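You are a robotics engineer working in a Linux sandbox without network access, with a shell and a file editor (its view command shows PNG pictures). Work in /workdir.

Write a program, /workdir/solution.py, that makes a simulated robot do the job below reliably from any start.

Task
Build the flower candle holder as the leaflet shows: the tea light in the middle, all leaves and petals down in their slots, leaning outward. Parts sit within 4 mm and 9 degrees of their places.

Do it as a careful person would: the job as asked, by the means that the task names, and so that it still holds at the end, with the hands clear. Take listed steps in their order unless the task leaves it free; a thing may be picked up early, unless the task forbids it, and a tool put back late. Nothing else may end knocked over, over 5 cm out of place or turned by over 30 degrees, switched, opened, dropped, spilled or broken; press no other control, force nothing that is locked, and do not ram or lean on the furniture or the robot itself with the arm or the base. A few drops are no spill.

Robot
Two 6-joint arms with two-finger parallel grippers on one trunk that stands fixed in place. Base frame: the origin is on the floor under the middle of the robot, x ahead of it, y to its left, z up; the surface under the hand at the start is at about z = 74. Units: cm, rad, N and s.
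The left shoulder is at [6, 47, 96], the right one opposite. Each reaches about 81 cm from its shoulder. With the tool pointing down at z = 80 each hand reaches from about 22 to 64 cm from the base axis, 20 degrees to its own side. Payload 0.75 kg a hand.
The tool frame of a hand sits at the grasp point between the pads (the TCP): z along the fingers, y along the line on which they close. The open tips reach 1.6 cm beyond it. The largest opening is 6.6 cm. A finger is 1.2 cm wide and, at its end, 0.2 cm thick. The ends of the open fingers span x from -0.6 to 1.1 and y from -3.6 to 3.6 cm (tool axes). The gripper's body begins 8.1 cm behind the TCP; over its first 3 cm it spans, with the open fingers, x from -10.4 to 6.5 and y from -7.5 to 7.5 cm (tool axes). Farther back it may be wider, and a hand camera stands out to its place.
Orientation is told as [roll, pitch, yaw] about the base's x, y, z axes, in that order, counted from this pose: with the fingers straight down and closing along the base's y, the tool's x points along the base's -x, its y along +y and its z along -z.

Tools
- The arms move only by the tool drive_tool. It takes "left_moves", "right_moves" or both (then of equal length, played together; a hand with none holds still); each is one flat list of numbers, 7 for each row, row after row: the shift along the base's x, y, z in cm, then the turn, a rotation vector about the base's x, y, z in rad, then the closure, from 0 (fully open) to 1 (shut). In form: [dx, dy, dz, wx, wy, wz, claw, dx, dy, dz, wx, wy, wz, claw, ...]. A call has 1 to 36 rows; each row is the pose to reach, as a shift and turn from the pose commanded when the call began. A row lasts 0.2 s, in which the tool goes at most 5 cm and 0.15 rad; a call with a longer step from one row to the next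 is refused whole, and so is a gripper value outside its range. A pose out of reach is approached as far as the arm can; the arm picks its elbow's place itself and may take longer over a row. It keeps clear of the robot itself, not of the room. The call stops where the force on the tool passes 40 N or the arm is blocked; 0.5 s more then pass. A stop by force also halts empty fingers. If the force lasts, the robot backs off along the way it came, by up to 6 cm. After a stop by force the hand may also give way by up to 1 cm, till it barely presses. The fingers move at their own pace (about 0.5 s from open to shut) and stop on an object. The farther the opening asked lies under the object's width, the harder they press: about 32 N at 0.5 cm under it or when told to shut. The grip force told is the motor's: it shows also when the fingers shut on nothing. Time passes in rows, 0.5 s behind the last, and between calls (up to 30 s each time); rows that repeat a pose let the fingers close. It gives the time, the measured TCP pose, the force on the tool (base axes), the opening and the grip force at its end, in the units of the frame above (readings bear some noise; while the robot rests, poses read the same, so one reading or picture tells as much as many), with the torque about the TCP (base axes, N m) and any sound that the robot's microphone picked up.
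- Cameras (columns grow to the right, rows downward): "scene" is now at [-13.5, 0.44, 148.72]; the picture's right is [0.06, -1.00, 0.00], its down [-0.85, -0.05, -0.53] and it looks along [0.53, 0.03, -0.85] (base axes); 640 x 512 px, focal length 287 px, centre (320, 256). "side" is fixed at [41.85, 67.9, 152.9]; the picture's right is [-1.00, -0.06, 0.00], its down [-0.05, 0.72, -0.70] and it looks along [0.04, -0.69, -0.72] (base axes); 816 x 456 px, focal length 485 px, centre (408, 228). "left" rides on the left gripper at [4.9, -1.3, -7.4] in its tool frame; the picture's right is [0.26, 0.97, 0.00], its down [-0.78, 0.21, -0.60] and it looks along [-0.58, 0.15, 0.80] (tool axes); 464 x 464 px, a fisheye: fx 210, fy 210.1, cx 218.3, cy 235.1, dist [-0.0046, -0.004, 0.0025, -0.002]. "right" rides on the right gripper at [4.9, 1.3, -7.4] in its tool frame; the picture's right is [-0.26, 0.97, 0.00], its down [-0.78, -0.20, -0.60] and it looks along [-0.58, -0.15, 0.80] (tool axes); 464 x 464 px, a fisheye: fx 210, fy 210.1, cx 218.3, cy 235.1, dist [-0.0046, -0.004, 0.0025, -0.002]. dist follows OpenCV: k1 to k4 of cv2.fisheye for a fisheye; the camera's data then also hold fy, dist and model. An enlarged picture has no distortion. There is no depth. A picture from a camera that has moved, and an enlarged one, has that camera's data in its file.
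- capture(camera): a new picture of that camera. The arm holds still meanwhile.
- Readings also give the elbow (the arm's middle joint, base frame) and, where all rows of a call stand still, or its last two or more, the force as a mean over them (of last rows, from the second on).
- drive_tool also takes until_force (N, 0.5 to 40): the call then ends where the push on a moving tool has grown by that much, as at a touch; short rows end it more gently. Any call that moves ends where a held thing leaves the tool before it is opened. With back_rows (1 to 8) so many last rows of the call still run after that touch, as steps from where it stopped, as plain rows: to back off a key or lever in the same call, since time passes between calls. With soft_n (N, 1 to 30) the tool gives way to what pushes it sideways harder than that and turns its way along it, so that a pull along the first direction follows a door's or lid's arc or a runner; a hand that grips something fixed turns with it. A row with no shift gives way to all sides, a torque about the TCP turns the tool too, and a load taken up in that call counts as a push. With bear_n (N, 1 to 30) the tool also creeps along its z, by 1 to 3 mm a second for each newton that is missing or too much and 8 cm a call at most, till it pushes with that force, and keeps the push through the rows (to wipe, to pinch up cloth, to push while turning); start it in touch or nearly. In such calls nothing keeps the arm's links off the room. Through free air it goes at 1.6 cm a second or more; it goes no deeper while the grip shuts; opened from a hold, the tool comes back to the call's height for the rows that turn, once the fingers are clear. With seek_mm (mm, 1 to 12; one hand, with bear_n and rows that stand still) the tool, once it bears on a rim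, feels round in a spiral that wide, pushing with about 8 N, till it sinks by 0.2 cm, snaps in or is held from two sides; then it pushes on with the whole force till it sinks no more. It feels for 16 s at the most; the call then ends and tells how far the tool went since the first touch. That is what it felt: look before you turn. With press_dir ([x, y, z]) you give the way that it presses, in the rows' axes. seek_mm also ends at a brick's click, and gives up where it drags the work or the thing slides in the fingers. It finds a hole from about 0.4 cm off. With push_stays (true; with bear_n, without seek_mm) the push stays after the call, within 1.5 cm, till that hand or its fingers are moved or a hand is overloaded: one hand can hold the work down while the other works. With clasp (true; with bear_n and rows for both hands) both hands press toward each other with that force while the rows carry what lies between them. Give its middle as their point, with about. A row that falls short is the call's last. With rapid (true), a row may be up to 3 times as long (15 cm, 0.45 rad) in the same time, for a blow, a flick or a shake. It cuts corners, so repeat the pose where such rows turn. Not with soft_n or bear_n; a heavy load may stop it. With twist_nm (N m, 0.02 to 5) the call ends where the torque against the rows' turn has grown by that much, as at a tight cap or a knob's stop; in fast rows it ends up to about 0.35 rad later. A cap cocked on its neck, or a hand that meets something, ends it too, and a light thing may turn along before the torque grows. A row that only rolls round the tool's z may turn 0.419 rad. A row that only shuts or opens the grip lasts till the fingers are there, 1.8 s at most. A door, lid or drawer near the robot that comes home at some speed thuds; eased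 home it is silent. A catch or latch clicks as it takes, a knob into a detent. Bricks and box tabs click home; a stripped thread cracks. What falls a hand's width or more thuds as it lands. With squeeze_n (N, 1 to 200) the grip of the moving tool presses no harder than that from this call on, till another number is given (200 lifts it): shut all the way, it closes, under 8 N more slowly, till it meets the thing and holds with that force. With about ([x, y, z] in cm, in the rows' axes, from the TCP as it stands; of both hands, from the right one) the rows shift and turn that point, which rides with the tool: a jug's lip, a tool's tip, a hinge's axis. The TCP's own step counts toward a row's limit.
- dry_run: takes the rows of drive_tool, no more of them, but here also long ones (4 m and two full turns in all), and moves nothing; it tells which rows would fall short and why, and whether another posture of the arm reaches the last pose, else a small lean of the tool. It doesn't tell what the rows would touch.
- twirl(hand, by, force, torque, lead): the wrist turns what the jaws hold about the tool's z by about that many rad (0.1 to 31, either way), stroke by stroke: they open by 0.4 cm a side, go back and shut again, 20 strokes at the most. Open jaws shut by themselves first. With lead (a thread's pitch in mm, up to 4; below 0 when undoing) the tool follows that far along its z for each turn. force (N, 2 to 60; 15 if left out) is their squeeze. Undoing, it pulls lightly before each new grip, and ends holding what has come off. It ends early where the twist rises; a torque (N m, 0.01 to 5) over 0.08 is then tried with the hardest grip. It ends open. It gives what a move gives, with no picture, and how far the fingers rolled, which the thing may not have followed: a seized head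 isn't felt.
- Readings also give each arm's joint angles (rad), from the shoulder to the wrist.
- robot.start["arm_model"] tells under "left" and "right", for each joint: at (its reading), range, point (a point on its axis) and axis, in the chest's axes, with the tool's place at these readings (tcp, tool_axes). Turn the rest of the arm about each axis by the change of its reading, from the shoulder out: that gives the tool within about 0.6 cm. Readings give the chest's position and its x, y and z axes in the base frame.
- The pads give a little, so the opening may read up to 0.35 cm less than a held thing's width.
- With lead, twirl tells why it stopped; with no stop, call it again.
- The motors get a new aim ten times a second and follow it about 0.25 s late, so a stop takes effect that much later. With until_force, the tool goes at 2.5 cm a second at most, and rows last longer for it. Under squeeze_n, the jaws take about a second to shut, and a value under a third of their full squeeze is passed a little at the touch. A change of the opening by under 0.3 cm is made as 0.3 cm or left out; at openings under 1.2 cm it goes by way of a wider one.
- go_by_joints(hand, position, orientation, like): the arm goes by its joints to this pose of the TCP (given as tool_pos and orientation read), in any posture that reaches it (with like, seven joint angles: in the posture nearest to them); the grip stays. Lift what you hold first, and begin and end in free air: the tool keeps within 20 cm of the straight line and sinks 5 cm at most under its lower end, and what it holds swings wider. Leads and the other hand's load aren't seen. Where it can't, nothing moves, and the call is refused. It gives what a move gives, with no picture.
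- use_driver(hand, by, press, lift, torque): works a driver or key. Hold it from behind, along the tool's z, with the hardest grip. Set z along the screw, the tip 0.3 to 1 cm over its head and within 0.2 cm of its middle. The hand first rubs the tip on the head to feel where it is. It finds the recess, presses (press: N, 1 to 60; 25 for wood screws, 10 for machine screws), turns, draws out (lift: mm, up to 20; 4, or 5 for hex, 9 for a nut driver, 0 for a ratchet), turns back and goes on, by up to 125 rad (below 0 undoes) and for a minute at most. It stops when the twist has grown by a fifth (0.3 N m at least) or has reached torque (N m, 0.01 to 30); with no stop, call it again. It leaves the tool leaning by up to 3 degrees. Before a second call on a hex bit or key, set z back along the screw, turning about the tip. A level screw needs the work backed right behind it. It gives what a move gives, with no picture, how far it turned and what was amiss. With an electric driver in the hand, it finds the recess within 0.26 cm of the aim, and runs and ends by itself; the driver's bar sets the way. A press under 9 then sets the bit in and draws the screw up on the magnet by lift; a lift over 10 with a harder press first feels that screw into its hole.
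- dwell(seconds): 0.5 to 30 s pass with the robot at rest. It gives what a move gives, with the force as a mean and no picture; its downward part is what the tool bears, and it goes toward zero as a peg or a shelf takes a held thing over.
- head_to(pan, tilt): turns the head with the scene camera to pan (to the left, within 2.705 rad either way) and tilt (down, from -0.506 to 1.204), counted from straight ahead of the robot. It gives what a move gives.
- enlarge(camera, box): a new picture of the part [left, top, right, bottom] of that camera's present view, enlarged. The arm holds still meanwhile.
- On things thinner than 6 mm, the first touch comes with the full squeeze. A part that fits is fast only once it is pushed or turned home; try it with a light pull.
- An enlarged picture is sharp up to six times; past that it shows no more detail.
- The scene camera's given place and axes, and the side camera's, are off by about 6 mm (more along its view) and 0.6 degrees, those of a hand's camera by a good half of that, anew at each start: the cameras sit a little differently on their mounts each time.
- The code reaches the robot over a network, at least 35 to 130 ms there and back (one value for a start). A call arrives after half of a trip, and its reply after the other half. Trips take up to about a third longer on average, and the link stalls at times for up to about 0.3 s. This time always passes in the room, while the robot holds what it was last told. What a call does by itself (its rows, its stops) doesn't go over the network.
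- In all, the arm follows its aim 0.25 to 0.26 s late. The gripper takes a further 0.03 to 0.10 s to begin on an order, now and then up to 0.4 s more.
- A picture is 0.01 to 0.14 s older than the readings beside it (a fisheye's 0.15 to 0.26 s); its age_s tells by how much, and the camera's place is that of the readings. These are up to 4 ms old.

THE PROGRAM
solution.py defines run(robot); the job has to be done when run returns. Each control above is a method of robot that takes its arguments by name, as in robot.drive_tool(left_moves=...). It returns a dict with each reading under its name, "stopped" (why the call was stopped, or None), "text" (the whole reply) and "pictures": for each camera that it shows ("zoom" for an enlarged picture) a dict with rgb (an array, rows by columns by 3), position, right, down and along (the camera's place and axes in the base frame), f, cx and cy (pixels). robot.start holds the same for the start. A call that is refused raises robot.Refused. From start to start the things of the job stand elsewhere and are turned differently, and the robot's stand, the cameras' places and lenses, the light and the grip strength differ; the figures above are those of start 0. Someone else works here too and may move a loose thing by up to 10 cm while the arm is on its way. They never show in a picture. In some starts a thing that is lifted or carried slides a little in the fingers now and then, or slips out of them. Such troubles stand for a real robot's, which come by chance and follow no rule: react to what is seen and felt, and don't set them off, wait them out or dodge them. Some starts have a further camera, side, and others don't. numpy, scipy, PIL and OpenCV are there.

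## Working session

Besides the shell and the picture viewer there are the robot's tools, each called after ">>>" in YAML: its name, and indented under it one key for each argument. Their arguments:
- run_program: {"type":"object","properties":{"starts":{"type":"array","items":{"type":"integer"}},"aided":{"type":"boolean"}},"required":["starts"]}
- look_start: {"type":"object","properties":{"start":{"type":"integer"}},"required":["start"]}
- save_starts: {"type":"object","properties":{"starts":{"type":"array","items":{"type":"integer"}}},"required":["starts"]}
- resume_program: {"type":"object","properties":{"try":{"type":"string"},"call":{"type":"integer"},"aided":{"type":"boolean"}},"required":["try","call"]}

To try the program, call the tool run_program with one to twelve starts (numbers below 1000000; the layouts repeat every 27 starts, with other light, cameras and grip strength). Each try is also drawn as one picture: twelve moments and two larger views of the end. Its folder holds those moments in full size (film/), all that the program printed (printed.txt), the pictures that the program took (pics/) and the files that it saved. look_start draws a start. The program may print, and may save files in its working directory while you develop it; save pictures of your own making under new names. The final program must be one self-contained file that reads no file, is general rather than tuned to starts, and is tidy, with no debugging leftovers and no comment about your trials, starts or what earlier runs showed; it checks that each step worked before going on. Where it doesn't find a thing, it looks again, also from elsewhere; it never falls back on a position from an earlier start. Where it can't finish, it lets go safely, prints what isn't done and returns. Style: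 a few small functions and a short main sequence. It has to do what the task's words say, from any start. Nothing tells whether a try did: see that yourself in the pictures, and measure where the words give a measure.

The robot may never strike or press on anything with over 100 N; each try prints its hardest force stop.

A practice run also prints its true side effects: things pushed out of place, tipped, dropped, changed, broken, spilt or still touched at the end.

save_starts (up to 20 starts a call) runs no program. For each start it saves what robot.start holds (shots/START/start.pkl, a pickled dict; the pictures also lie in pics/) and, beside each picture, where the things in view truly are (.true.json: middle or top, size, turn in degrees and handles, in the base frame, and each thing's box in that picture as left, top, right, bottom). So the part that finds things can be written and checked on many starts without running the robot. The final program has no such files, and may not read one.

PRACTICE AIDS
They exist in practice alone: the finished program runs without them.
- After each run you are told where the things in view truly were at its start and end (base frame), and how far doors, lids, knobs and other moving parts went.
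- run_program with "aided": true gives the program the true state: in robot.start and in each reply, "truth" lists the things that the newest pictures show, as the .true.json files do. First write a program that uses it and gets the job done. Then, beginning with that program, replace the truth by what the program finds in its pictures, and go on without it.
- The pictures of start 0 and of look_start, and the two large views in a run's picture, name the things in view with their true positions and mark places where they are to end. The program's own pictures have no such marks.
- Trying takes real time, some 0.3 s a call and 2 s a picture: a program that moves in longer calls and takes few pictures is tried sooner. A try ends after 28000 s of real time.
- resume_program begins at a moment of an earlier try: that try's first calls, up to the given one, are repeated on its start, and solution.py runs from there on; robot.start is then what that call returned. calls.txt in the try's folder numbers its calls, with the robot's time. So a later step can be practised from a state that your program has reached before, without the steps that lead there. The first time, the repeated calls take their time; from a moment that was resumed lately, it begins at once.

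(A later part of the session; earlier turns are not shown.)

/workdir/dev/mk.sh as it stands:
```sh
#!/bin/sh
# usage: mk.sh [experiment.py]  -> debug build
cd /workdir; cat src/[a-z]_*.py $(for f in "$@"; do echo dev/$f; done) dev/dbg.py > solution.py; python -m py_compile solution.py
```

```bash
cd /workdir; cat src/i_stray.py src/z_main.py dev/dbg.py dev/e_slip.py
```

```text
# ---------------------------------------------------------------- things that lie loose

LAYING_SQUEEZE = 10


def see_lying(view, part, near):
    """The pose of a loose thing, from among all the ways in which it may lie near a place."""
    def cover(where):
        template = template_of(view, part.shape, where)
        return np.sum(template * inside - 0.5 * (template > 0) * outside)

    def settle(start):
        slid = slide_onto(view, part.shape, start, 4)
        sight = apply(slid, part.waist) - view.camera[:3, 3]
        return slide_onto(view, part.shape, pose(sight * (start - slid)[2, 3] / min(sight[2], -3)) @ slid, 1)

    inside, outside = np.isin(view.classes, part.shape.inside), np.isin(view.classes, part.shape.outside)
    rests = part.rests + [pose(-part.waist * (1, 1, 0))] * (part is not LIGHT)
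    starts = [upright((*near[:2], floor), yaw) @ rest for rest in rests
              for floor, yaw in zip(itertools.cycle((TABLE_TOP, BASE_TOP)), np.radians(range(0, 360, 10)))]
    if part is LIGHT:
        starts = [start for start in starts if apply(inverse(start), view.camera[:3, 3])[2] > 2]
    starts = sorted(map(settle, starts), key=cover, reverse=True)
    slack = (10, 10, 0.1 if part is LIGHT else 10, 2, 2, 2)
    fits = [fit([view], [part.shape], start, slack, (.8, .6, .4, .3, .2, .1, .05), part.waist) for start in starts[:12]]
    where, share = max(fits, key=lambda found: found[1] + cover(found[0]) / max(1, cover(starts[0]))
                       + 0.2 * min(0, lowest_point(part, found[0]) - TABLE_TOP + 0.5))
    trace('lying', where, share=share, tilt=np.degrees(np.arccos(where[2, 2])), roll=np.degrees(np.arcsin(where[2, 1])), low=lowest_point(part, where), view=view, shapes=[part.shape])
    if share < 0.55:
        raise Trouble(f'the {part.name} is not clearly seen')
    return where


def look_for(arm, flower, part, near, obstacles):
    """Looks at a place from above, and from other sides if the thing doesn't show clearly."""
    def cost(tool):
        sight = np.linspace(near, apply(tool, (4.9, 0, -7.4)), 10)[2:]
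        blocked = np.mean(np.linalg.norm(sight[:, None] - obstacles, axis=2).min(1) < 2)
        return (arm.strain(tool) + crowding(tool, obstacles, FULL_OPENING) + 10 * (1 + tool[2, 2]) + 6 * blocked
                + 0.2 * abs(arm.solve(tool)[5]))

    tools = [aim(near, bearing(arm, near) + turn, pitch) @ pose((0, 0, -back))
             for turn in range(-150, 151, 30) for pitch in (8, 16, 26, 36) for back in (7, 10)]
    costs = np.array([cost(tool) for tool in tools]) + np.resize((0, 1), len(tools))
    arm.open()
    for _ in range(4):
        if costs.min() == np.inf:
            break
        tool = tools[costs.argmin()]
        arm.travel(tool)
        try:
            return see_lying(flower.hidden_in(arm.look()), part, near)
        except Trouble:
            costs += [3 * (1 + other[:3, 0] @ tool[:3, 0]) for other in tools]
    raise Trouble(f'no {part.name} at {near[:2].round()}')


def lies_ready(part, where):
    """Whether a thing lies the way from which it can be taken to be put in."""
    return where[2, :3] @ part.rests[0][2, :3] > np.cos(np.radians(22))


def laying_path(part, rest, hold):
    """Tool poses that lay a held thing down in a way of resting, at the origin.

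    If the hand can't lean that far, the thing's end is drawn over the table so that it swings between the pads.
    """
    way, pinch, where, tools = np.sign(lean_of(rest @ hold)), apply(hold, PAD), rest, []
    while len(tools) < 20:
        for swing in range(0, 240, 3):
            tool = where @ swung(way * swing, pinch) @ hold
            if apply(tool, BODY)[:, 2].min() > 2.5 and abs(lean_of(tool)) < 72:
                break
        tools.insert(0, pose((way * 0.5 * len(tools), 0, 0)) @ tool)
        if swing == 0:
            break
        turned = swung(way * 8, (0, 0, 0)) @ where
        edge = part.solid[apply(turned, part.solid)[:, 2].argmin()]
        where = pose(apply(where, edge) * (1, 1, 0) - apply(turned, edge)) @ turned
    return tools


def free_place(arm, tools, obstacles):
    """A pose on the table about which the arm can take some tool poses with ease."""
    def remoteness(spot):
        gap = np.linalg.norm((obstacles - spot)[:, :2], axis=1).min()
        return (max(0, 13 - gap) + 0.3 * max(0, abs(np.linalg.norm((spot - arm.shoulder)[:2]) - 38) - 6)
                + 0.05 * np.linalg.norm(spot - arm.tool[:3, 3]))

    def cost(place):
        strain = sum(arm.strain_near(place @ tool) for tool in tools) + remoteness(place[:3, 3]) / 4
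        return strain if strain == np.inf else strain + sum(crowding(place @ tool, obstacles, 5, 0) for tool in tools)

    spots = sorted(box(range(28, 47, 3), range(-44, 45, 4), (TABLE_TOP,)), key=remoteness)[:10]
    return min((upright(spot, yaw) for spot in spots for yaw in np.radians(range(0, 360, 15))), key=cost)


def lay_down(arm, obstacles):
    """Lays the held thing on a free part of the table: ready to be taken or, failing that, ready to be turned."""
    part = arm.part
    path, again = laying_path(part, part.rests[0], arm.hold), (10 if part is LIGHT else -28)
    if len(path) > 10:
        path, again = laying_path(part, part.rests[1], arm.hold), -35
    place = free_place(arm, [path[0], path[len(path) // 2], path[-1], aim((0, 0, 2.5), 0, again)], obstacles)
    trace('lay', place, lean=lean_of(part.rests[0] @ arm.hold), steps=len(path), first=lean_of(path[0]), last=lean_of(path[-1]), again=again)
    arm.travel(raised(place, 1.5) @ path[0])
    if len(path) > 1:
        arm.squeeze(LAYING_SQUEEZE)
    for tool in path[1:]:
        arm.move(raised(place, 0.8) @ tool, 0.7, free=False)
        trace('  laying', None, width=arm.opening, force=arm.reading[arm.hand + '_force'][2], z=(arm.tool - place @ tool)[2, 3], snap=snap(arm))
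    arm.touch_down()
    trace('  laid', None, z=(arm.tool - place @ path[-1])[2, 3], snap=snap(arm))
    arm.open(arm.opening + 1.5)
    arm.move(raised(arm.tool, 4), 1)
    return np.r_[place[:2, 3], LYING_HEIGHT]


# ---------------------------------------------------------------- the job

MOST_SETBACKS = 25


class Job:
    """Both arms, the flower and the last survey of the table."""

    def __init__(self, robot):
        self.robot, self.flower, self.scene = robot, Flower(), None
        self.arms = Arm(robot, 'left'), Arm(robot, 'right')
        self.handicaps = {}  # of the seats, for the thing in hand; none if it is held so that it can't go in
        self.tried = []  # places where loose things have been sought
        self.done, self.setbacks = False, 0

    @property
    def holder(self):
        return next((arm for arm in self.arms if arm.part), None)

    def nearest_arm(self, place):
        return self.arms[int(place[1] < -3)]

    def seat(self, part, number):
        """A seat's pose for planning; the round tea light goes in turned any way."""
        return None if part is LIGHT else self.flower.level @ part.slots[number]

    def clutter(self, but=None):
        """Points on all that stands about, the flower aside."""
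        return np.vstack([self.scene.clutter] + [place + circle(radius, 0, 8) for radius in (1, 2.5) for places in
                                                 self.scene.strays.values() for place in places if place is not but])

    def obstacles(self, but=None):
        return np.vstack([self.clutter(but), self.flower.solid])

    def overviews(self):
        """Pictures of the whole table: from the head, then from each hand."""
        for arm in self.arms:
            arm.park()
        picture = self.robot.enlarge(camera='scene', box=[150, 150, 490, 400])['pictures']['zoom']
        view = View(picture, white_balance(View(picture)))
        yield view
        for arm in self.arms:
            if not arm.part:
                arm.open()
                arm.travel(aim((40, 12 * arm.side, 104)))
                view = arm.look([60, 40, 380, 230])
                arm.park()
                yield view

    def look_around(self, part):
        """Surveys the table, from elsewhere too if the base or one of the things still needed doesn't show."""
        def missing(scene):
            found = len(scene.stock[part.name]) + len(scene.strays[part.name]) + bool(self.holder)
            return len(self.flower.empty(part)) - found

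        scenes = []
        for scene in filter(None, (survey(view, self.flower) for view in self.overviews())):
            scenes.append(scene)
            if missing(scene) <= 0:
                break
        if not scenes:
            raise Trouble('the base is not in view')
        self.scene = min(scenes, key=missing)
        if np.linalg.norm((self.scene.base - self.flower.pose[:3, 3])[:2]) > 3:
            self.flower.pose = upright(self.scene.base, heading(self.flower.pose))

    def take(self, picking, number):
        picking.take(PLACING_GRIPS[picking.part.name], self.seat(picking.part, number))
        self.handicaps = {k: 3 * (k != number) for k in self.flower.empty(picking.part)}

    def take_from_stand(self, part):
        """Takes the part nearest to the robot, for the slot that leaves the easiest moves for all."""
        sources, numbers = self.scene.stock[part.name], self.flower.empty(part)
        arm = self.nearest_arm(sources[0][:3, 3])
        pickings = [Picking(arm, self.flower, ROBOT_FRONT, part, source) for source in sources]
        costs = np.array([[min(99, picking.best(PLACING_GRIPS[part.name], self.seat(part, k))[0]) for k in numbers]
                          for picking in pickings])
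        row, column = min(zip(*linear_sum_assignment(costs)), key=lambda pair: sources[pair[0]][0, 3])
        trace('=====', None, part=part.name, cost=costs[row, column], number=numbers[column])
        self.take(pickings[row], numbers[column])

    def ways_to_take(self, picking):
        """Costs of taking a loose thing for each empty seat, and under None of fetching it to lay it down anew."""
        part, where, costs = picking.part, picking.where, {}
        if stands(where) or lies_ready(part, where):
            costs = {k: picking.best(PLACING_GRIPS[part.name], self.seat(part, k))[0] for k in self.flower.empty(part)}
        if not stands(where):
            costs[None] = picking.best(FETCHING_GRIPS[part.name])[0] + 4
        return costs

    def take_loose(self, part, near):
        """Takes a loose thing with the arm that does it best, laying it down anew first if it lies awkwardly."""
        arm, clutter = self.nearest_arm(near), self.clutter(but=near)
        for _ in range(4):
            where = look_for(arm, self.flower, part, near, np.vstack([clutter, self.flower.solid]))
            pickings = [Picking(each, self.flower, clutter, part, where) for each in self.arms]
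            cost, picking, number = min(((cost + 2 * (picking.arm is not arm), picking, number) for picking in pickings
                                      for number, cost in self.ways_to_take(picking).items()), key=lambda way: way[0])
            trace('=====', None, part=part.name + '*', cost=cost, number=number, ready=lies_ready(part, where), hand=picking.arm.hand)
            if picking.arm is not arm:
                arm.park()
                arm = picking.arm
            if number is not None:
                return self.take(picking, number)
            trace('fetch')
            picking.take(FETCHING_GRIPS[part.name])
            near = lay_down(arm, picking.obstacles)
        raise Trouble(f'the {part.name} does not come to lie right')

    def take_next(self, part):
        """Takes a loose thing if any is missing from its stand, else one from the stand."""
        def tries(place):
            return sum(np.linalg.norm(place - other) < 4 for other in self.tried)

        stock, near = self.scene.stock[part.name], min(self.scene.strays[part.name], key=tries, default=None)
        self.handicaps = {}
        if near is not None and (not stock or len(stock) < len(self.flower.empty(part)) and tries(near) < 4):
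            self.tried.append(near)
            self.take_loose(part, near)
        elif stock:
            self.take_from_stand(part)
        else:
            raise Trouble(f'no {part.name} is in view')

    def bring_base_near(self):
        for _ in range(3):
            if reach_to(self.arms, self.flower.pose[:3, 3]) > LONGEST_REACH:
                self.holder.park()
                drag_base(next(arm for arm in self.arms if not arm.part), self.arms, self.flower, self.scene)
                self.look_around(self.holder.part)

    def put_in(self):
        """Puts the thing in hand into the easiest seat; if none will do, it is laid down to be taken anew."""
        arm, part = self.holder, self.holder.part
        costs = {k: handicap + (0 if part is LIGHT else seat_strain(arm, self.seat(part, k), arm.hold))
                 for k, handicap in self.handicaps.items()}
        if min(costs.values(), default=np.inf) > 15:
            return lay_down(arm, self.obstacles())
        number = min(costs, key=costs.get)
        self.handicaps[number] += 6
        put_in(arm, self.flower, part, number)

    def inspect(self):
        """Looks at the finished flower from above; a seat whose part doesn't show counts as empty again."""
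        arm = self.arms[0]
        self.arms[1].park()
        arm.travel(aim(self.flower.pose[:3, 3] + (7, 0, 16), 0, 0))
        view = arm.look()
        self.flower.find(view, 6)
        for part in KIT:
            trace('final', None, shows=np.round([shows(view, part, self.flower.pose @ slot @ SLOUCH) for slot in part.slots], 2))
            self.flower.filled[part.name] = {k for k, slot in enumerate(part.slots)
                                             if shows(view, part, self.flower.pose @ slot @ SLOUCH) > 0.2}
        self.done = not any(self.flower.empty(part) for part in KIT)

    def step(self):
        """Adds the next thing in the leaflet's order or, when all are in, checks the whole."""
        part = next((part for part in KIT if self.flower.empty(part)), None)
        if part is None:
            return self.inspect()
        self.look_around(part)
        if not self.holder:
            self.take_next(part)
        self.bring_base_near()
        self.put_in()

    def attempt(self, action):
        """Runs a step, first opening any fingers that have lost their thing."""
        try:
            for arm in self.arms:
                if arm.part and arm.opening < arm.gripped - 0.5:
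                    arm.open()
            action()
        except (Trouble, self.robot.Refused) as trouble:
            self.setbacks += 1
            trace('TROUBLE', None, why=str(trouble)[:90])

    def prepare(self):
        self.robot.head_to(pan=0, tilt=0.9)
        for arm in self.arms:
            arm.calibrate()
            arm.park()

    def let_go(self):
        if self.holder:
            lay_down(self.holder, self.obstacles())


def run(robot):
    job = Job(robot)
    job.attempt(job.prepare)
    while not job.done and job.setbacks < MOST_SETBACKS:
        job.attempt(job.step)
    job.attempt(job.let_go)
    for arm in job.arms:
        job.attempt(arm.park)
    if not job.done:
        print('Not finished. Empty seats:', {part.name: len(job.flower.empty(part)) for part in KIT})

import pickle, time, traceback
np.set_printoptions(precision=2,suppress=True,linewidth=200)
OUT=open('trace.txt','w'); LOG=[]; NOTES=[]; PIC=[0]
class Spy:
    def __init__(s,robot):
        s.r=robot; s.start=dict(robot.start); s.Refused=robot.Refused
        if 'arm_model' not in s.start or 'left' not in s.start.get('pictures',{}):
            s.start.update(robot.dwell(seconds=.5)); s.start['chest position']=[0,0,96.]
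            s.start['arm_model']={h:dict(point=[0,[6,47*k,0]]) for h,k in(('left',1),('right',-1))}
            s.start['pictures']={h:dict(f=210,cx=218.3,cy=235.1) for h in('left','right')}
    def __getattr__(s,name):
        def f(**k):
            r=getattr(s.r,name)(**k)
            LOG.append(dict(n=len(LOG)+1,call=name,args=k,reply={a:b for a,b in r.items() if a!='pictures'},pics={c:{a:b for a,b in p.items() if a!='rgb'} for c,p in r['pictures'].items()},note={}))
            odd=[a for a in r if 'reach' in a or 'short' in a]
            if odd or r.get('stopped'): print(len(LOG),'!!',odd,r.get('stopped'))
            return r
        return f
_vi=View.__init__
def _init(s,picture,gain=1.0,mount=(0,0,0)):
    _vi(s,picture,gain,mount); s.n=len(LOG)
    if LOG: LOG[-1]['note'].update(gain=gain,mount=mount)
View.__init__=_init
_pl=Arm.play
def _play(s,path,*a,**k):
    q0=s.angles
    try: _pl(s,path,*a,**k)
    finally: LOG[-1]['note'].update(hand=s.hand,cmd=s.command.copy(),q=s.angles,q0=q0,tool=s.tool)
Arm.play=_play
def trace(tag,G=None,view=None,shapes=None,**k):
    f=lambda v:(f"{v[:3,3]} {np.degrees(turn_of(v)).round(1)}" if getattr(v,'shape',0)==(4,4) else f'{v:.2f}' if isinstance(v,float) else str(v))
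    print(len(LOG),tag,'' if G is None else f(G),*[f'{a}={f(v)}' for a,v in k.items() if a!='pose'],file=OUT,flush=True)
    NOTES.append(dict(n=len(LOG),tag=tag,G=G,view=getattr(view,'n',None),shapes=shapes and [tuple(x) for x in shapes],**k))
SNAP=globals().get('SNAP',0)
def snap(arm,half=45):
    if not SNAP: return
    trace('snap',None,view=arm.look([80,100,360,380]))
_run=run
def run(robot):
    try: _run(Spy(robot))
    except Exception: print(''.join(l for l in traceback.format_exc().splitlines(True) if '^^' not in l)[-600:])
    finally:
        print('calls',len(LOG),'pictures',sum(len(l['pics']) for l in LOG),'clock',[l['reply'].get('clock') for l in LOG if 'clock' in l['reply']][-1:],'cpu',round(time.process_time()))
        pickle.dump(dict(start={a:b for a,b in robot.start.items() if a!='pictures'},log=LOG,notes=NOTES),open('log.pkl','wb'))

MOST_SETBACKS=40
SLIP=dict(p=0.6,rows=(12,55),parts=('leaf','petal'),most=1); ST=dict(left=None,count={},rng=None)
_put=put_in
def put_in(arm,flower,part,number):
    if ST['rng'] is None: ST['rng']=np.random.default_rng(int(abs(arm.robot.start['left_tool_pos'][0])*1000)+SLIP.get('seed',0))
    key=part.name,len(flower.filled[part.name]); ST['left']=None
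    if part.name in SLIP['parts'] and ST['count'].get(key,0)<SLIP['most']:
        ST['count'][key]=ST['count'].get(key,0)+1
        if ST['rng'].random()<SLIP['p']: ST['left']=int(ST['rng'].integers(*SLIP['rows']))
    try: _put(arm,flower,part,number)
    finally: ST['left']=None
_play0=Arm.play
def _slipping(s,path,**k):
    if ST['left'] is not None and s.part:
        if ST['left']<len(path):
            n=ST['left']; ST['left']=None
            if n: _play0(s,path[:n],**k)
            s.claw=max(0,1-(s.opening+1)/FULL_OPENING); trace('INJECT',None,at=s.tool[:3,3]); _play0(s,path[n:n+2]); s.part=None
            raise Trouble('injected slip')
        ST['left']-=len(path)
    _play0(s,path,**k)
Arm.play=_slipping
```

```bash
cd /workdir; sh dev/mk.sh e_slip.py; cat dev/summ.py; cat dev/show2.py; cat dev/core.py; cat dev/ed.py
```

```text
# summ.py RUN : one line per start
import glob,sys,re
for R in sys.argv[1:]:
  for D in sorted(glob.glob(f'/workdir/runs/{int(R):03d}_*')):
    L=open(D+'/trace.txt').read().splitlines(); cur=''
    for l in L:
        if len(l.split())<2 or not l[0].isdigit(): continue
        n,tag=l.split()[:2]
        if tag=='=====': cur+=' |'+n+l.split('part=')[1][0].upper()+'*'*('*' in l)
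        elif tag=='wiggle': cur+='w'
        elif tag=='push': cur+='p'
        elif tag=='miss': cur+='m'
        elif tag=='jam': cur+='J'
        elif tag=='drag': cur+='D'
        elif tag=='fetch': cur+='F'
        elif tag=='lay': cur+='Y'
        elif tag=='final': cur+='!'
        elif tag=='OFFSET': cur+='.'
        elif tag=='SEATED': cur+='S'
        elif tag=='TROUBLE': cur+=f' <{n} {l.split("why=")[-1]}> '
    print(D.split('/')[-1],cur.replace('...p.S','+').replace('...p.p.S','+2'))
# show2.py RUN start:n[c|r] ...
from core import *
out=[];C={}
for a in sys.argv[2:]:
    s,a=a.split(':')
    if s not in C: C[s]=trial(f'/workdir/runs/{int(sys.argv[1]):03d}_start{s}')
    d,V=C[s]; n=int(a.rstrip('cr')); v=V[n]
    N=[x for x in d['notes'] if x['view']==n and x['shapes']] if 'r' not in a else []
    im=draw(v,[([Shape(*s) for s in x['shapes']],x.get('pose',x['G'])) for x in N],reach=.05); cv2.putText(im,f'{s}:{n}',(5,40),0,1.4,(255,255,0),2); out.append(im)
    if 'c' in a: out.append(cv2.resize(PAL[v.classes],None,fx=2,fy=2,interpolation=0))
k=min(len(out),4 if len(out)>6 or len(out)==4 else 3); M(out,k,min(560,1600//k))
import load as LD, pickle, glob, sys, os, time
for f in sorted(glob.glob('/workdir/src/[a-z]_*.py')): exec(compile(open(f).read(),f,'exec'))
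np.set_printoptions(precision=3,suppress=True,linewidth=170)
M=LD.M
PAL=np.array([[255,0,0],[0,0,0],[90,90,90],[0,0,255],[255,255,255],[160,80,0],[255,255,0],[0,200,0],[255,0,200]],np.uint8)
def draw(view,items,k=2,reach=.1):
    im=cv2.resize(np.clip(view.rgb,0,255).astype(np.uint8),None,fx=k,fy=k)
    for shapes,G in items:
        for sh in shapes:
            X,n,_=outline(view,sh,G)
            for u in view.project(apply(G,X)): cv2.circle(im,tuple(((u+.5)*k-.5).round().astype(int)),1,(255,0,0),-1)
            X,n,e,_=match_edges(view,sh,G,reach)
            for u in e: cv2.circle(im,tuple(((u+.5)*k-.5).round().astype(int)),1,(0,255,255),-1)
    return im
def pe(G): return f"{G[:3,3].round(3)} {np.degrees(turn_of(G)).round(1)}"
def trial(no):
    d,P=LD.load(no); V={}
    for p in P:
        if 'gain' in p['log']['note']: V[p['n']]=p
    class Views(dict):
        def __missing__(s,n): p=V[n]; s[n]=View(p,p['log']['note']['gain'],p['log']['note']['mount']); s[n].raw=p; return s[n]
    return d,Views()
def trace(*a,**k): pass
def sub(p,*pairs):
    p='/workdir/src/'+p; s=open(p).read()
    for a,b in zip(pairs[::2],pairs[1::2]):
        assert a in s,(p,a); s=s.replace(a,b)
    open(p,'w').write(s)
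def between(p,a,b,new):
    p='/workdir/src/'+p; s=open(p).read(); i=s.index(a); j=s.index(b,i) if b else len(s)
    open(p,'w').write(s[:i]+new+s[j:])
```

>>> run_program:
  starts: [13,14]
  aided: true

```text
start 13: the program ran to its end; ended at 1669 s after 1010 calls; force stops 1, the hardest at 44 N; side effects: none; picture: runs/033_start13/film.png
truly, at the start (base frame, cm): flower base middle [47.2, 0.4, 75.2], turned -110.0 degrees; yellow tea light middle [32.7, -0.3, 74.7], turned -81.0 degrees; clay leaf middle [47.9, 38.3, 77.0], turned -106.0 degrees; clay leaf middle [45.7, 30.6, 77.0], turned -106.0 degrees; clay leaf middle [43.6, 22.9, 77.0], turned -106.0 degrees; clay leaf middle [55.5, 32.0, 77.0], turned -106.0 degrees; clay leaf middle [53.3, 24.3, 77.0], turned -106.0 degrees; clay petal middle [41.8, -21.8, 77.8], turned -56.0 degrees; clay petal middle [46.2, -28.4, 77.9], turned -56.0 degrees; clay petal middle [50.7, -35.0, 77.8], turned -56.0 degrees; clay petal middle [51.5, -20.1, 77.8], turned -56.0 degrees; clay petal middle [55.9, -26.7, 77.8], turned -56.0 degrees; leaf stand middle [47.9, 30.0, 74.9], turned -106.0 degrees; petal stand middle [48.2, -27.1, 74.9], turned -56.0 degrees
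truly, at the end (base frame, cm): flower base middle [34.5, 1.5, 75.2], turned -116.0 degrees; yellow tea light middle [34.5, 1.4, 76.4], turned -81.0 degrees; clay leaf middle [28.1, 4.7, 77.6], turned 64.0 degrees; clay leaf middle [35.5, 8.6, 77.6], turned -8.0 degrees; clay leaf middle [41.6, 2.7, 77.6], turned -80.0 degrees; clay leaf middle [37.8, -4.9, 77.6], turned -152.0 degrees; clay leaf middle [29.5, -3.6, 77.6], turned 136.0 degrees; clay petal middle [38.1, 5.3, 78.5], turned -44.0 degrees; clay petal middle [39.2, -0.8, 78.4], turned -116.0 degrees; clay petal middle [33.7, -3.7, 78.5], turned 172.0 degrees; clay petal middle [29.3, 0.6, 78.5], turned 100.0 degrees; clay petal middle [32.1, 6.1, 78.5], turned 28.0 degrees; leaf stand middle [49.5, 29.3, 74.9], turned -101.0 degrees; petal stand middle [48.7, -27.0, 74.9], turned -56.0 degrees
225 !! [] stopped in row 7 (left hand): the force on the tool passed its limit at 44 N (the readings are from after the stop); the commanded pose is now the measured one
calls 1010 pictures 305 clock [1668.7] cpu 136

start 14: the program ran to its end; ended at 1601 s after 944 calls; force stops 1, the hardest at 40 N; side effects: none; picture: runs/033_start14/film.png
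truly, at the start (base frame, cm): flower base middle [54.1, -0.1, 75.2], turned -80.0 degrees; yellow tea light middle [36.5, 6.2, 74.7], turned -53.0 degrees; clay leaf middle [41.7, 37.6, 77.0], turned -118.0 degrees; clay leaf middle [37.9, 30.6, 77.0], turned -118.0 degrees; clay leaf middle [34.1, 23.5, 77.0], turned -118.0 degrees; clay leaf middle [47.7, 29.8, 77.0], turned -118.0 degrees; clay leaf middle [43.9, 22.8, 77.0], turned -118.0 degrees; clay petal middle [36.6, -10.0, 77.8], turned -104.0 degrees; clay petal middle [34.6, -17.8, 77.9], turned -104.0 degrees; clay petal middle [32.6, -25.6, 77.8], turned -104.0 degrees; clay petal middle [44.3, -16.1, 77.8], turned -104.0 degrees; clay petal middle [42.4, -23.9, 77.8], turned -104.0 degrees; petal stand middle [36.9, -18.4, 74.9], turned -104.0 degrees; leaf stand middle [39.9, 29.5, 74.9], turned -118.0 degrees
truly, at the end (base frame, cm): flower base middle [29.4, 2.4, 75.2], turned -76.0 degrees; yellow tea light middle [29.5, 2.4, 76.4], turned -55.0 degrees; clay leaf middle [22.5, 0.7, 77.6], turned 104.0 degrees; clay leaf middle [34.1, 7.9, 77.6], turned -40.0 degrees; clay leaf middle [25.7, 8.5, 77.6], turned 32.0 degrees; clay leaf middle [36.1, -0.3, 77.6], turned -112.0 degrees; clay leaf middle [28.9, -4.7, 77.6], turned 176.0 degrees; clay petal middle [24.6, 4.4, 78.5], turned 68.0 degrees; clay petal middle [29.8, 7.7, 78.5], turned -4.0 degrees; clay petal middle [34.5, 3.7, 78.4], turned -76.0 degrees; clay petal middle [26.1, -1.6, 78.5], turned 140.0 degrees; clay petal middle [32.2, -2.0, 78.5], turned -148.0 degrees; leaf stand middle [39.9, 29.6, 74.9], turned -118.0 degrees; petal stand middle [37.1, -18.3, 74.9], turned -104.0 degrees
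487 !! [] stopped in row 4 (right hand): the force on the tool passed its limit at 40 N (the readings are from after the stop); the commanded pose is now the measured one
calls 944 pictures 285 clock [1601.4] cpu 121
```

```bash
cd /workdir; python dev/summ.py 33; grep -n -E "TROUBLE|INJECT|=====|plan|lay |lying|out " runs/033_start13/trace.txt | cut -c1-210 | head -120
```

```text
033_start13  |20T*D <40 the base is not clearly seen> D+ |95L <112 injected slip>  |121L*+ |164L <183 injected slip>  |192L*F <207 the fingers have missed the leaf>  |217L*F <225 left arm stopped: stopped in row 7 (left hand): the force on the tool passed its limit at >  |235L*FY |264L*FY |293L*...w.p.S |337L <355 injected slip>  |365L*FY |395L*+ |434L+ |475L+ |514P <531 injected slip>  |540P*FY |567P*+ |607P. <630 injected slip>  |640P*FY |669P*+ |709P.. <737 injected slip>  |747P*F <762 the fingers have missed the petal>  |772P*F <785 the fingers have missed the petal>  |795P*F <808 the fingers have missed the petal>  |818P* <831 the fingers have missed the petal>  |837P+ |878P...m..w.p.S |934P*FY |967P*+!!!
033_start14  |20T*D...m..p.S |96L...w.p.S |141L <159 injected slip>  |169L*+ |208L+ |251L...w.p.S |296L...w.p.S |341P <359 injected slip>  |369P*...w.p.S |412P+ |451P <468 injected slip>  |477P*F <487 right arm stopped: stopped in row 4 (right hand): the force on the tool passed its limit a>  |497P*FY |529P*+ |569P <584 injected slip>  |593P*FY |625P*...w.p.S |669P <685 injected slip>  |696P*F <702 the petal is not where it was>  |712P* <717 the petal is not where it was>  |732P* <739 the petal is not where it was>  |754P* <761 the petal is not where it was>  |776P*F <793 the fingers have missed the petal>  |807P*FY |845P*FY |880P*...m..m..w.p.S!!!
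3:20 lying [32.88  0.85 75.87] [-0.   2.3 20. ] share=1.00 tilt=2.27 roll=0.35 low=74.14
4:20 =====  part=tea light* cost=0.18 number=0 ready=True hand=left
7:25 plan  cost=0.18 hand=left width=3.80 lean=6.00 slope=5.40 roll=0.00 flip=False crowd=0
14:30 out  shift=[0. 0. 0.] cost=0.00 straight=0.00
18:40 TROUBLE  why=the base is not clearly seen
42:95 =====  part=leaf cost=0.04 number=0
44:99 plan  cost=0.01 hand=left width=3.00 lean=-26.00 slope=18.38 roll=0.00 flip=False crowd=0
52:111 INJECT  at=[40.44  7.92 89.95]
53:112 TROUBLE  why=injected slip
56:121 lying [44.23  9.18 74.78] [-2.2 47.3 13.1] share=0.93 tilt=47.25 roll=3.11 low=73.78
57:121 =====  part=leaf* cost=6.88 number=0 ready=True hand=left
60:126 plan  cost=4.63 hand=left width=3.00 lean=-10.00 slope=9.54 roll=0.00 flip=False crowd=1.76
68:135 out  shift=[0. 4. 0.] cost=0.64 straight=1.23
87:164 =====  part=leaf cost=0.15 number=1
89:168 plan  cost=0.09 hand=left width=3.00 lean=-26.00 slope=18.19 roll=0.00 flip=False crowd=0
98:182 INJECT  at=[41.82 18.9  90.31]
99:183 TROUBLE  why=injected slip
102:192 lying [39.95 20.53 74.97] [-22.6  67.6 -60.7] share=0.90 tilt=67.46 roll=-47.63 low=73.72
103:192 =====  part=leaf* cost=41.09 number=None ready=False hand=left
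107:197 plan  cost=32.77 hand=left width=1.20 lean=20.00 slope=25.90 roll=24.00 flip=True crowd=29.49
118:207 TROUBLE  why=the fingers have missed the leaf
121:217 lying [39.35 19.3  75.04] [-29.8  62.9 -47.4] share=0.93 tilt=67.34 roll=-46.89 low=73.78
122:217 =====  part=leaf* cost=19.24 number=None ready=False hand=left
126:222 plan  cost=33.57 hand=left width=1.20 lean=28.00 slope=30.79 roll=24.00 flip=False crowd=26.72
129:225 TROUBLE  why=left arm stopped: stopped in row 7 (left hand): the force on the tool passed its limit at 
132:235 lying [39.34 19.31 75.07] [-29.7  63.1 -47.3] share=0.88 tilt=67.49 roll=-46.80 low=73.79
133:235 =====  part=leaf* cost=19.54 number=None ready=False hand=left
137:240 plan  cost=20.94 hand=left width=1.20 lean=28.00 slope=28.48 roll=24.00 flip=True crowd=14.40
148:249 out  shift=[4. 0. 0.] cost=0.80 straight=1.25
149:251 lay [31. 36. 74.] [ -0.  -0. -90.] lean=28.00 steps=1 first=28.00 last=28.00 again=-28
153:264 lying [31.75 40.14 74.97] [   7.4   80.6 -107.6] share=0.94 tilt=67.35 roll=-50.80 low=73.85
154:264 =====  part=leaf* cost=12.03 number=None ready=False hand=left
157:269 plan  cost=8.97 hand=left width=1.20 lean=4.00 slope=24.01 roll=24.00 flip=True crowd=5.74
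164:278 out  shift=[0. 0. 0.] cost=0.00 straight=0.00
165:279 lay [31. 36. 74.] [ 0.  0. 90.] lean=4.00 steps=1 first=4.00 last=4.00 again=-28
170:293 lying [29.96 32.88 74.81] [-33.   38.4  84.8] share=0.95 tilt=45.80 roll=3.06 low=73.78
171:293 =====  part=leaf* cost=0.00 number=1 ready=True hand=left
173:298 plan  cost=0.00 hand=left width=3.00 lean=-26.00 slope=26.14 roll=0.00 flip=False crowd=0
179:305 out  shift=[0. 0. 0.] cost=0.00 straight=0.00
202:337 =====  part=leaf cost=0.13 number=2
204:341 plan  cost=0.10 hand=left width=3.00 lean=-26.00 slope=18.73 roll=0.00 flip=False crowd=0
212:354 INJECT  at=[26.9   4.55 86.72]
213:355 TROUBLE  why=injected slip
216:365 lying [25.4   5.1  74.96] [-67.6   2.8 155.8] share=0.93 tilt=46.72 roll=-2.30 low=73.96
217:365 =====  part=leaf* cost=9.55 number=None ready=True hand=left
221:370 plan  cost=5.52 hand=left width=1.20 lean=4.00 slope=5.72 roll=0.00 flip=True crowd=5.50
228:375 out  shift=[2.   3.46 0.  ] cost=0.68 straight=1.45
229:377 lay [31. 28. 74.] [ 0.  0. 75.] lean=4.00 steps=1 first=4.00 last=4.00 again=-28
239:395 lying [29.42 25.15 74.81] [-28.1  40.8  72.2] share=0.94 tilt=46.07 roll=2.71 low=73.79
240:395 =====  part=leaf* cost=0.00 number=2 ready=True hand=left
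242:400 plan  cost=0.00 hand=left width=3.00 lean=-26.00 slope=25.93 roll=0.00 flip=False crowd=0
247:405 out  shift=[0. 0. 0.] cost=0.00 straight=0.00
266:434 =====  part=leaf cost=0.00 number=3
268:438 plan  cost=0.00 hand=left width=3.00 lean=-26.00 slope=18.65 roll=0.00 flip=False crowd=0
294:475 =====  part=leaf cost=0.00 number=4
296:479 plan  cost=0.00 hand=left width=3.00 lean=-26.00 slope=18.46 roll=0.00 flip=False crowd=0
321:514 =====  part=petal cost=1.28 number=3
324:518 plan  cost=1.28 hand=right width=5.00 lean=-38.83 slope=14.17 roll=-7.61 flip=False crowd=0
332:530 INJECT  at=[ 42.12 -18.76  89.79]
333:531 TROUBLE  why=injected slip
336:540 lying [ 42.95 -15.44  74.72] [-25.2  58.3  46.9] share=0.90 tilt=61.51 roll=2.35 low=73.44
337:540 =====  part=petal* cost=4.34 number=None ready=True hand=right
341:545 plan  cost=0.34 hand=right width=5.00 lean=3.00 slope=6.35 roll=-8.00 flip=False crowd=0
346:550 out  shift=[0. 0. 0.] cost=0.00 straight=0.00
347:551 lay [ 28. -16.  74.] [  0.   0. -75.] lean=3.94 steps=1 first=3.94 last=3.94 again=-28
355:567 lying [ 26.82 -12.    74.44] [ 35.2  47.  -71.2] share=0.95 tilt=54.62 roll=-1.62 low=73.56
356:567 =====  part=petal* cost=0.00 number=1 ready=True hand=right
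359:572 plan  cost=0.52 hand=right width=5.00 lean=-31.00 slope=35.37 roll=0.00 flip=False crowd=0.03
366:579 out  shift=[0. 0. 0.] cost=0.00 straight=0.00
385:607 =====  part=petal cost=0.32 number=3
387:611 plan  cost=0.32 hand=right width=5.00 lean=-39.00 slope=13.03 roll=0.00 flip=False crowd=0
400:629 INJECT  at=[29.71 -0.32 84.11]
401:630 TROUBLE  why=injected slip
404:640 lying [30.46  2.07 76.89] [ 102.7   14.5 -133.1] share=0.91 tilt=75.43 roll=-0.87 low=74.03
405:640 =====  part=petal* cost=17.24 number=None ready=True hand=left
409:645 plan  cost=17.24 hand=left width=1.60 lean=19.00 slope=1.29 roll=0.00 flip=True crowd=17.24
420:654 out  shift=[0. 0. 0.] cost=0.44 straight=0.44
421:655 lay [31. 36. 74.] [ 0.  0. 90.] lean=19.00 steps=1 first=19.00 last=19.00 again=-28
426:669 lying [30.06 31.14 74.57] [-42.7  46.3  82.1] share=0.93 tilt=57.12 roll=2.11 low=73.73
427:669 =====  part=petal* cost=0.00 number=0 ready=True hand=left
429:674 plan  cost=0.00 hand=left width=5.00 lean=-35.00 slope=38.04 roll=0.00 flip=False crowd=0
435:681 out  shift=[0. 0. 0.] cost=0.00 straight=0.00
454:709 =====  part=petal cost=0.04 number=2
456:713 plan  cost=0.04 hand=right width=5.00 lean=-35.00 slope=17.12 roll=0.00 flip=False crowd=0
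473:736 INJECT  at=[31.21  5.26 83.41]
474:737 TROUBLE  why=injected slip
477:747 lying [31.65  6.08 76.62] [-73.6  46.7  94.5] share=0.95 tilt=75.30 roll=-0.84 low=73.77
478:747 =====  part=petal* cost=14.82 number=None ready=True hand=left
482:752 plan  cost=10.66 hand=left width=5.00 lean=-13.00 slope=32.94 roll=8.00 flip=True crowd=9.15
493:762 TROUBLE  why=the fingers have missed the petal
496:772 lying [32.69  5.91 76.74] [-73.1  45.4  96.6] share=0.89 tilt=73.96 roll=-0.49 low=74.04
497:772 =====  part=petal* cost=11.71 number=None ready=True hand=left
501:777 plan  cost=13.85 hand=left width=5.00 lean=-5.00 slope=24.91 roll=8.00 flip=False crowd=12.95
510:785 TROUBLE  why=the fingers have missed the petal
513:795 lying [32.37  5.71 76.64] [-73.6  46.7  96.3] share=0.95 tilt=74.91 roll=0.15 low=73.83
514:795 =====  part=petal* cost=10.47 number=None ready=True hand=left
518:800 plan  cost=6.91 hand=left width=5.00 lean=-13.00 slope=32.55 roll=8.00 flip=True crowd=0.00
527:808 TROUBLE  why=the fingers have missed the petal
530:818 lying [32.51  5.68 76.65] [-74.3  46.4  96.4] share=0.96 tilt=75.20 roll=-0.09 low=73.82
531:818 =====  part=petal* cost=11.36 number=3 ready=True hand=left
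534:823 plan  cost=13.04 hand=left width=5.00 lean=-18.03 slope=41.02 roll=11.77 flip=False crowd=3.79
543:831 TROUBLE  why=the fingers have missed the petal
545:837 =====  part=petal cost=0.33 number=3
547:841 plan  cost=0.33 hand=right width=5.00 lean=-39.00 slope=12.58 roll=0.00 flip=False crowd=0
573:878 =====  part=petal cost=0.00 number=2
575:882 plan  cost=0.00 hand=right width=5.00 lean=-35.00 slope=16.76 roll=0.00 flip=False crowd=0
613:934 lying [32.66  6.45 75.99] [-65.7  41.9 105.5] share=0.95 tilt=65.50 roll=2.79 low=74.25
614:934 =====  part=petal* cost=10.68 number=None ready=True hand=left
618:939 plan  cost=9.87 hand=left width=5.00 lean=11.00 slope=11.36 roll=8.00 flip=False crowd=4.46
629:948 out  shift=[-2.    3.46  0.  ] cost=1.40 straight=3.62
630:950 lay [31. 28. 74.] [ 0.  0. 75.] lean=10.96 steps=1 first=10.96 last=10.96 again=-28
639:967 lying [29.73 23.77 74.56] [-36.8  49.2  70.7] share=0.94 tilt=57.14 roll=1.69 low=73.73
640:967 =====  part=petal* cost=0.00 number=4 ready=True hand=left
642:972 plan  cost=0.00 hand=left width=5.00 lean=-35.00 slope=38.12 roll=0.00 flip=False crowd=0
648:979 out  shift=[0. 0. 0.] cost=0.00 straight=0.00
```

View /workdir/runs/033_start13/film.png

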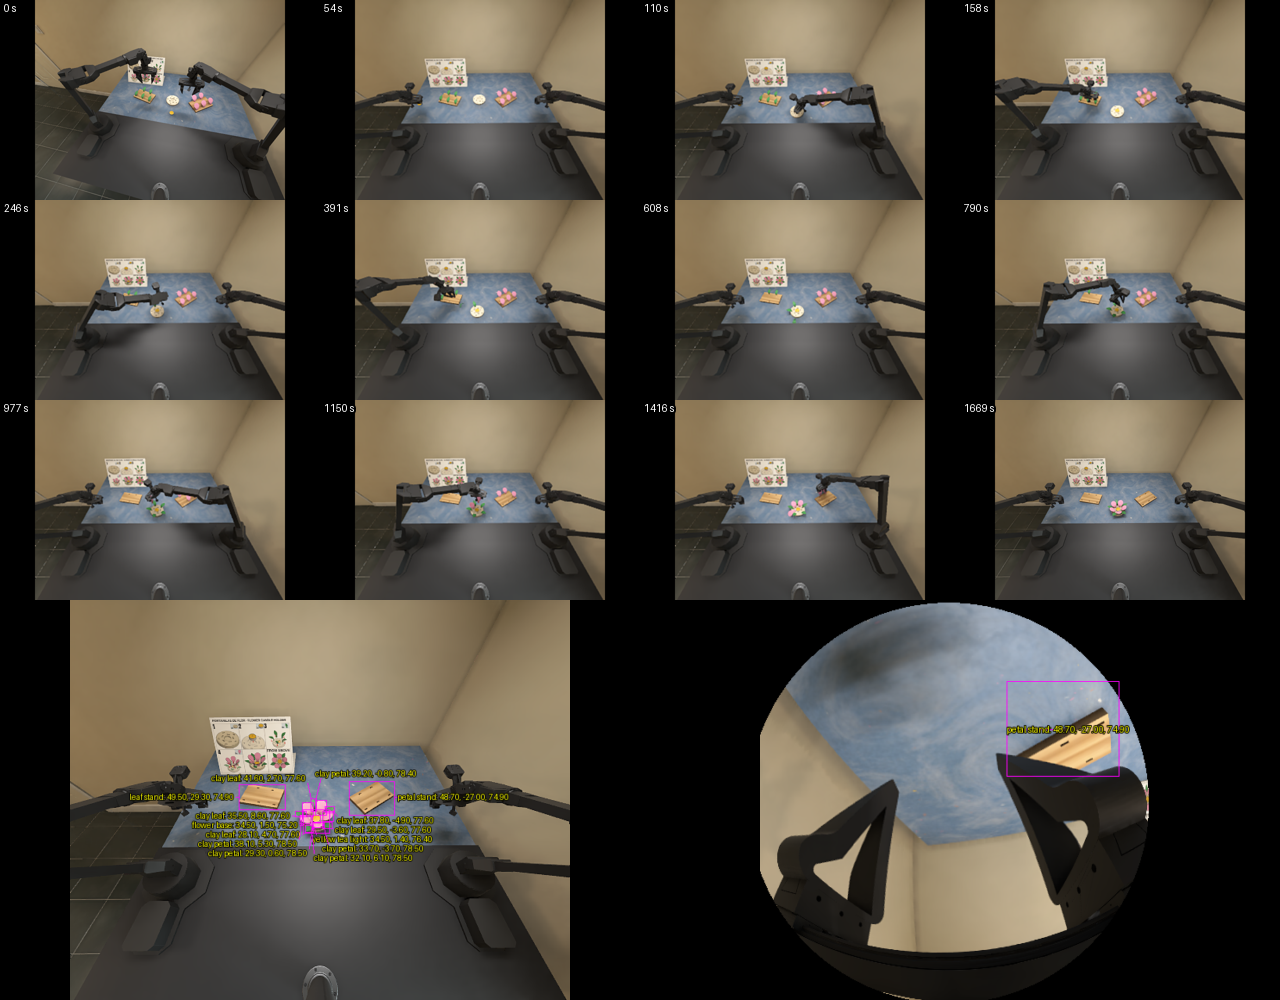

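```bash
cd /workdir/dev; sed -n 14,20p ../runs/033_start13/trace.txt | cut -c1-220; sed -n 100,148p ../runs/033_start13/trace.txt | cut -c1-200; python show2.py 33 13:40 13:192 13:197 13:199 13:203 13:217 13:222 13:224 2>&1 | tail -3
```

```text
30 out  shift=[0. 0. 0.] cost=0.00 straight=0.00
38 base [47.   -1.03 76.04] [ -2.4   3.7 -21.7] share=1.00 moved=[ 0.5  -2.03 -0.36] yaw=-20.00
38 drag  base=[47.   -1.03 76.04] spot=[33.    0.   76.04] azimuth=49.85 pitch=15
40 base [46.9  -0.65 76.2 ] [  1.1   0.1 -18.4] share=0.03 moved=[-0.1   0.38  0.16] yaw=2.00
40 TROUBLE  why=the base is not clearly seen
46 survey  base=[42.5   6.75 76.4 ] stock=[0, 5, 5] strays=[[[21.0, -46.0], [26.0, -51.0], [42.0, -26.0], [46.0, -32.0], [51.0, -24.0], [56.0, -31.0]], 0, 0]
52 base [43.07  4.78 75.95] [ -2.8   3.4 -22.1] share=1.00 moved=[ 0.57 -1.97 -0.45] yaw=-2.00
188 survey  base=[32.25  2.5  76.4 ] stock=[0, 3, 5] strays=[[[21.0, -45.0], [40.0, 18.0], [42.0, -26.0], [46.0, -32.0], [51.0, -24.0], [56.0, -31.0]], [[40.0, 19.0]], 0]
192   flower [32.35  3.11 75.91] [ -0.    0.4 -13.3] share=0.44 moved=[-1.16 -0.26 -0.74]
192 lying [39.95 20.53 74.97] [-22.6  67.6 -60.7] share=0.90 tilt=67.46 roll=-47.63 low=73.72
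192 =====  part=leaf* cost=41.09 number=None ready=False hand=left
192 fetch 
197   flower [31.67  2.67 76.81] [ -0.6   0.4 -15.6] share=0.87 moved=[-1.84 -0.7   0.17]
197 loose [39.53 19.62 75.11] [-21.6  65.1 -61.7] share=0.91 moved=[-0.43 -0.91  0.14]
197 plan  cost=32.77 hand=left width=1.20 lean=20.00 slope=25.90 roll=24.00 flip=True crowd=29.49
199   flower [31.8   2.63 76.77] [ -0.5   0.3 -15.7] share=0.92 moved=[ 0.13 -0.03 -0.04]
199 loose [39.72 19.61 75.18] [-21.6  65.4 -61.7] share=0.91 moved=[ 0.19 -0.    0.07]
201   flower [31.97  2.69 76.72] [ -0.5   0.2 -16. ] share=0.92 moved=[ 0.17  0.06 -0.05]
201 loose [39.86 19.73 75.2 ] [-22.7  64.7 -61.7] share=0.85 moved=[0.15 0.12 0.02]
203   flower [32.01  2.69 76.74] [ -0.4   0.2 -15.9] share=0.89 moved=[ 0.04 -0.    0.03]
203 loose [39.89 19.73 75.21] [-22.4  64.9 -61.6] share=0.82 moved=[ 0.02 -0.01  0.01]
205   flower [32.    2.71 76.71] [ -0.3   0.1 -15.9] share=0.90 moved=[-0.02  0.02 -0.03]
205 loose [39.89 19.74 75.23] [-22.3  65.  -61.6] share=0.84 moved=[0.   0.01 0.02]
205 grip [ 2.02  0.77 -1.78] [-0.   3.6  0.8]
206 shut  width=0.46
207 TROUBLE  why=the fingers have missed the leaf
213 survey  base=[32.25  2.5  76.4 ] stock=[0, 3, 5] strays=[[[21.0, -45.0], [40.0, 18.0], [42.0, -26.0], [46.0, -32.0], [51.0, -24.0], [56.0, -31.0]], [[40.0, 18.0]], 0]
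217   flower [32.25  3.17 76.02] [  0.6   0.8 -14.8] share=0.57 moved=[ 0.25  0.46 -0.69]
217 lying [39.35 19.3  75.04] [-29.8  62.9 -47.4] share=0.93 tilt=67.34 roll=-46.89 low=73.78
217 =====  part=leaf* cost=19.24 number=None ready=False hand=left
217 fetch 
222   flower [31.6   2.72 76.47] [ -0.    1.  -15.9] share=0.97 moved=[-0.65 -0.44  0.45]
222 loose [38.89 18.66 75.13] [-30.5  60.8 -49.9] share=0.89 moved=[-0.47 -0.64  0.09]
222 plan  cost=33.57 hand=left width=1.20 lean=28.00 slope=30.79 roll=24.00 flip=False crowd=26.72
224   flower [32.02  2.09 76.45] [ -0.4  -0.  -15.8] share=0.93 moved=[ 0.41 -0.64 -0.01]
224 loose [39.39 18.21 74.95] [-30.6  60.4 -49.5] share=0.85 moved=[ 0.5  -0.45 -0.18]
225 TROUBLE  why=left arm stopped: stopped in row 7 (left hand): the force on the tool passed its limit at 
231 survey  base=[32.25  2.5  76.4 ] stock=[0, 3, 5] strays=[[[21.0, -45.0], [26.0, -51.0], [40.0, 18.0], [42.0, -26.0], [46.0, -32.0], [51.0, -24.0], [56.0, -31.0]], [[40.0, 18.0]], 0]
235   flower [32.2   2.81 75.71] [ -0.4   1.5 -14.9] share=0.51 moved=[ 0.18  0.72 -0.74]
235 lying [39.34 19.31 75.07] [-29.7  63.1 -47.3] share=0.88 tilt=67.49 roll=-46.80 low=73.79
235 =====  part=leaf* cost=19.54 number=None ready=False hand=left
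235 fetch 
240   flower [31.79  2.61 76.52] [ -0.2   0.6 -15.7] share=0.96 moved=[-0.41 -0.2   0.81]
240 loose [39.06 18.56 75.12] [-29.1  62.3 -48.4] share=0.91 moved=[-0.28 -0.75  0.06]
240 plan  cost=20.94 hand=left width=1.20 lean=28.00 slope=28.48 roll=24.00 flip=True crowd=14.40
242   flower [31.9   2.16 76.72] [ -0.8  -0.1 -16. ] share=0.90 moved=[ 0.12 -0.45  0.2 ]
242 loose [39.29 18.16 75.27] [-29.4  60.3 -49. ] share=0.92 moved=[ 0.23 -0.4   0.15]
244   flower [32.11  2.38 76.63] [ -0.3  -0.1 -16.3] share=0.85 moved=[ 0.21  0.22 -0.08]
244 loose [39.36 18.62 75.63] [-32.7  61.7 -49.3] share=0.86 moved=[0.08 0.45 0.37]
246   flower [32.08  2.13 76.66] [ -0.7  -0.2 -15.8] share=0.86 moved=[-0.03 -0.25  0.03]
246 loose [39.39 18.32 75.27] [-30.3  59.6 -48.7] share=0.90 moved=[ 0.03 -0.3  -0.37]
248   flower [32.12  2.28 76.68] [ -0.5  -0.3 -16. ] share=0.84 moved=[0.04 0.15 0.02]
248 loose [39.38 18.57 75.63] [-32.4  61.1 -49.4] share=0.88 moved=[-0.01  0.25  0.36]
248 grip [ 0.43  0.29 -0.  ] [1.4 2.1 1. ]
249 shut  width=1.18
249 out  shift=[4. 0. 0.] cost=0.80 straight=1.25
```

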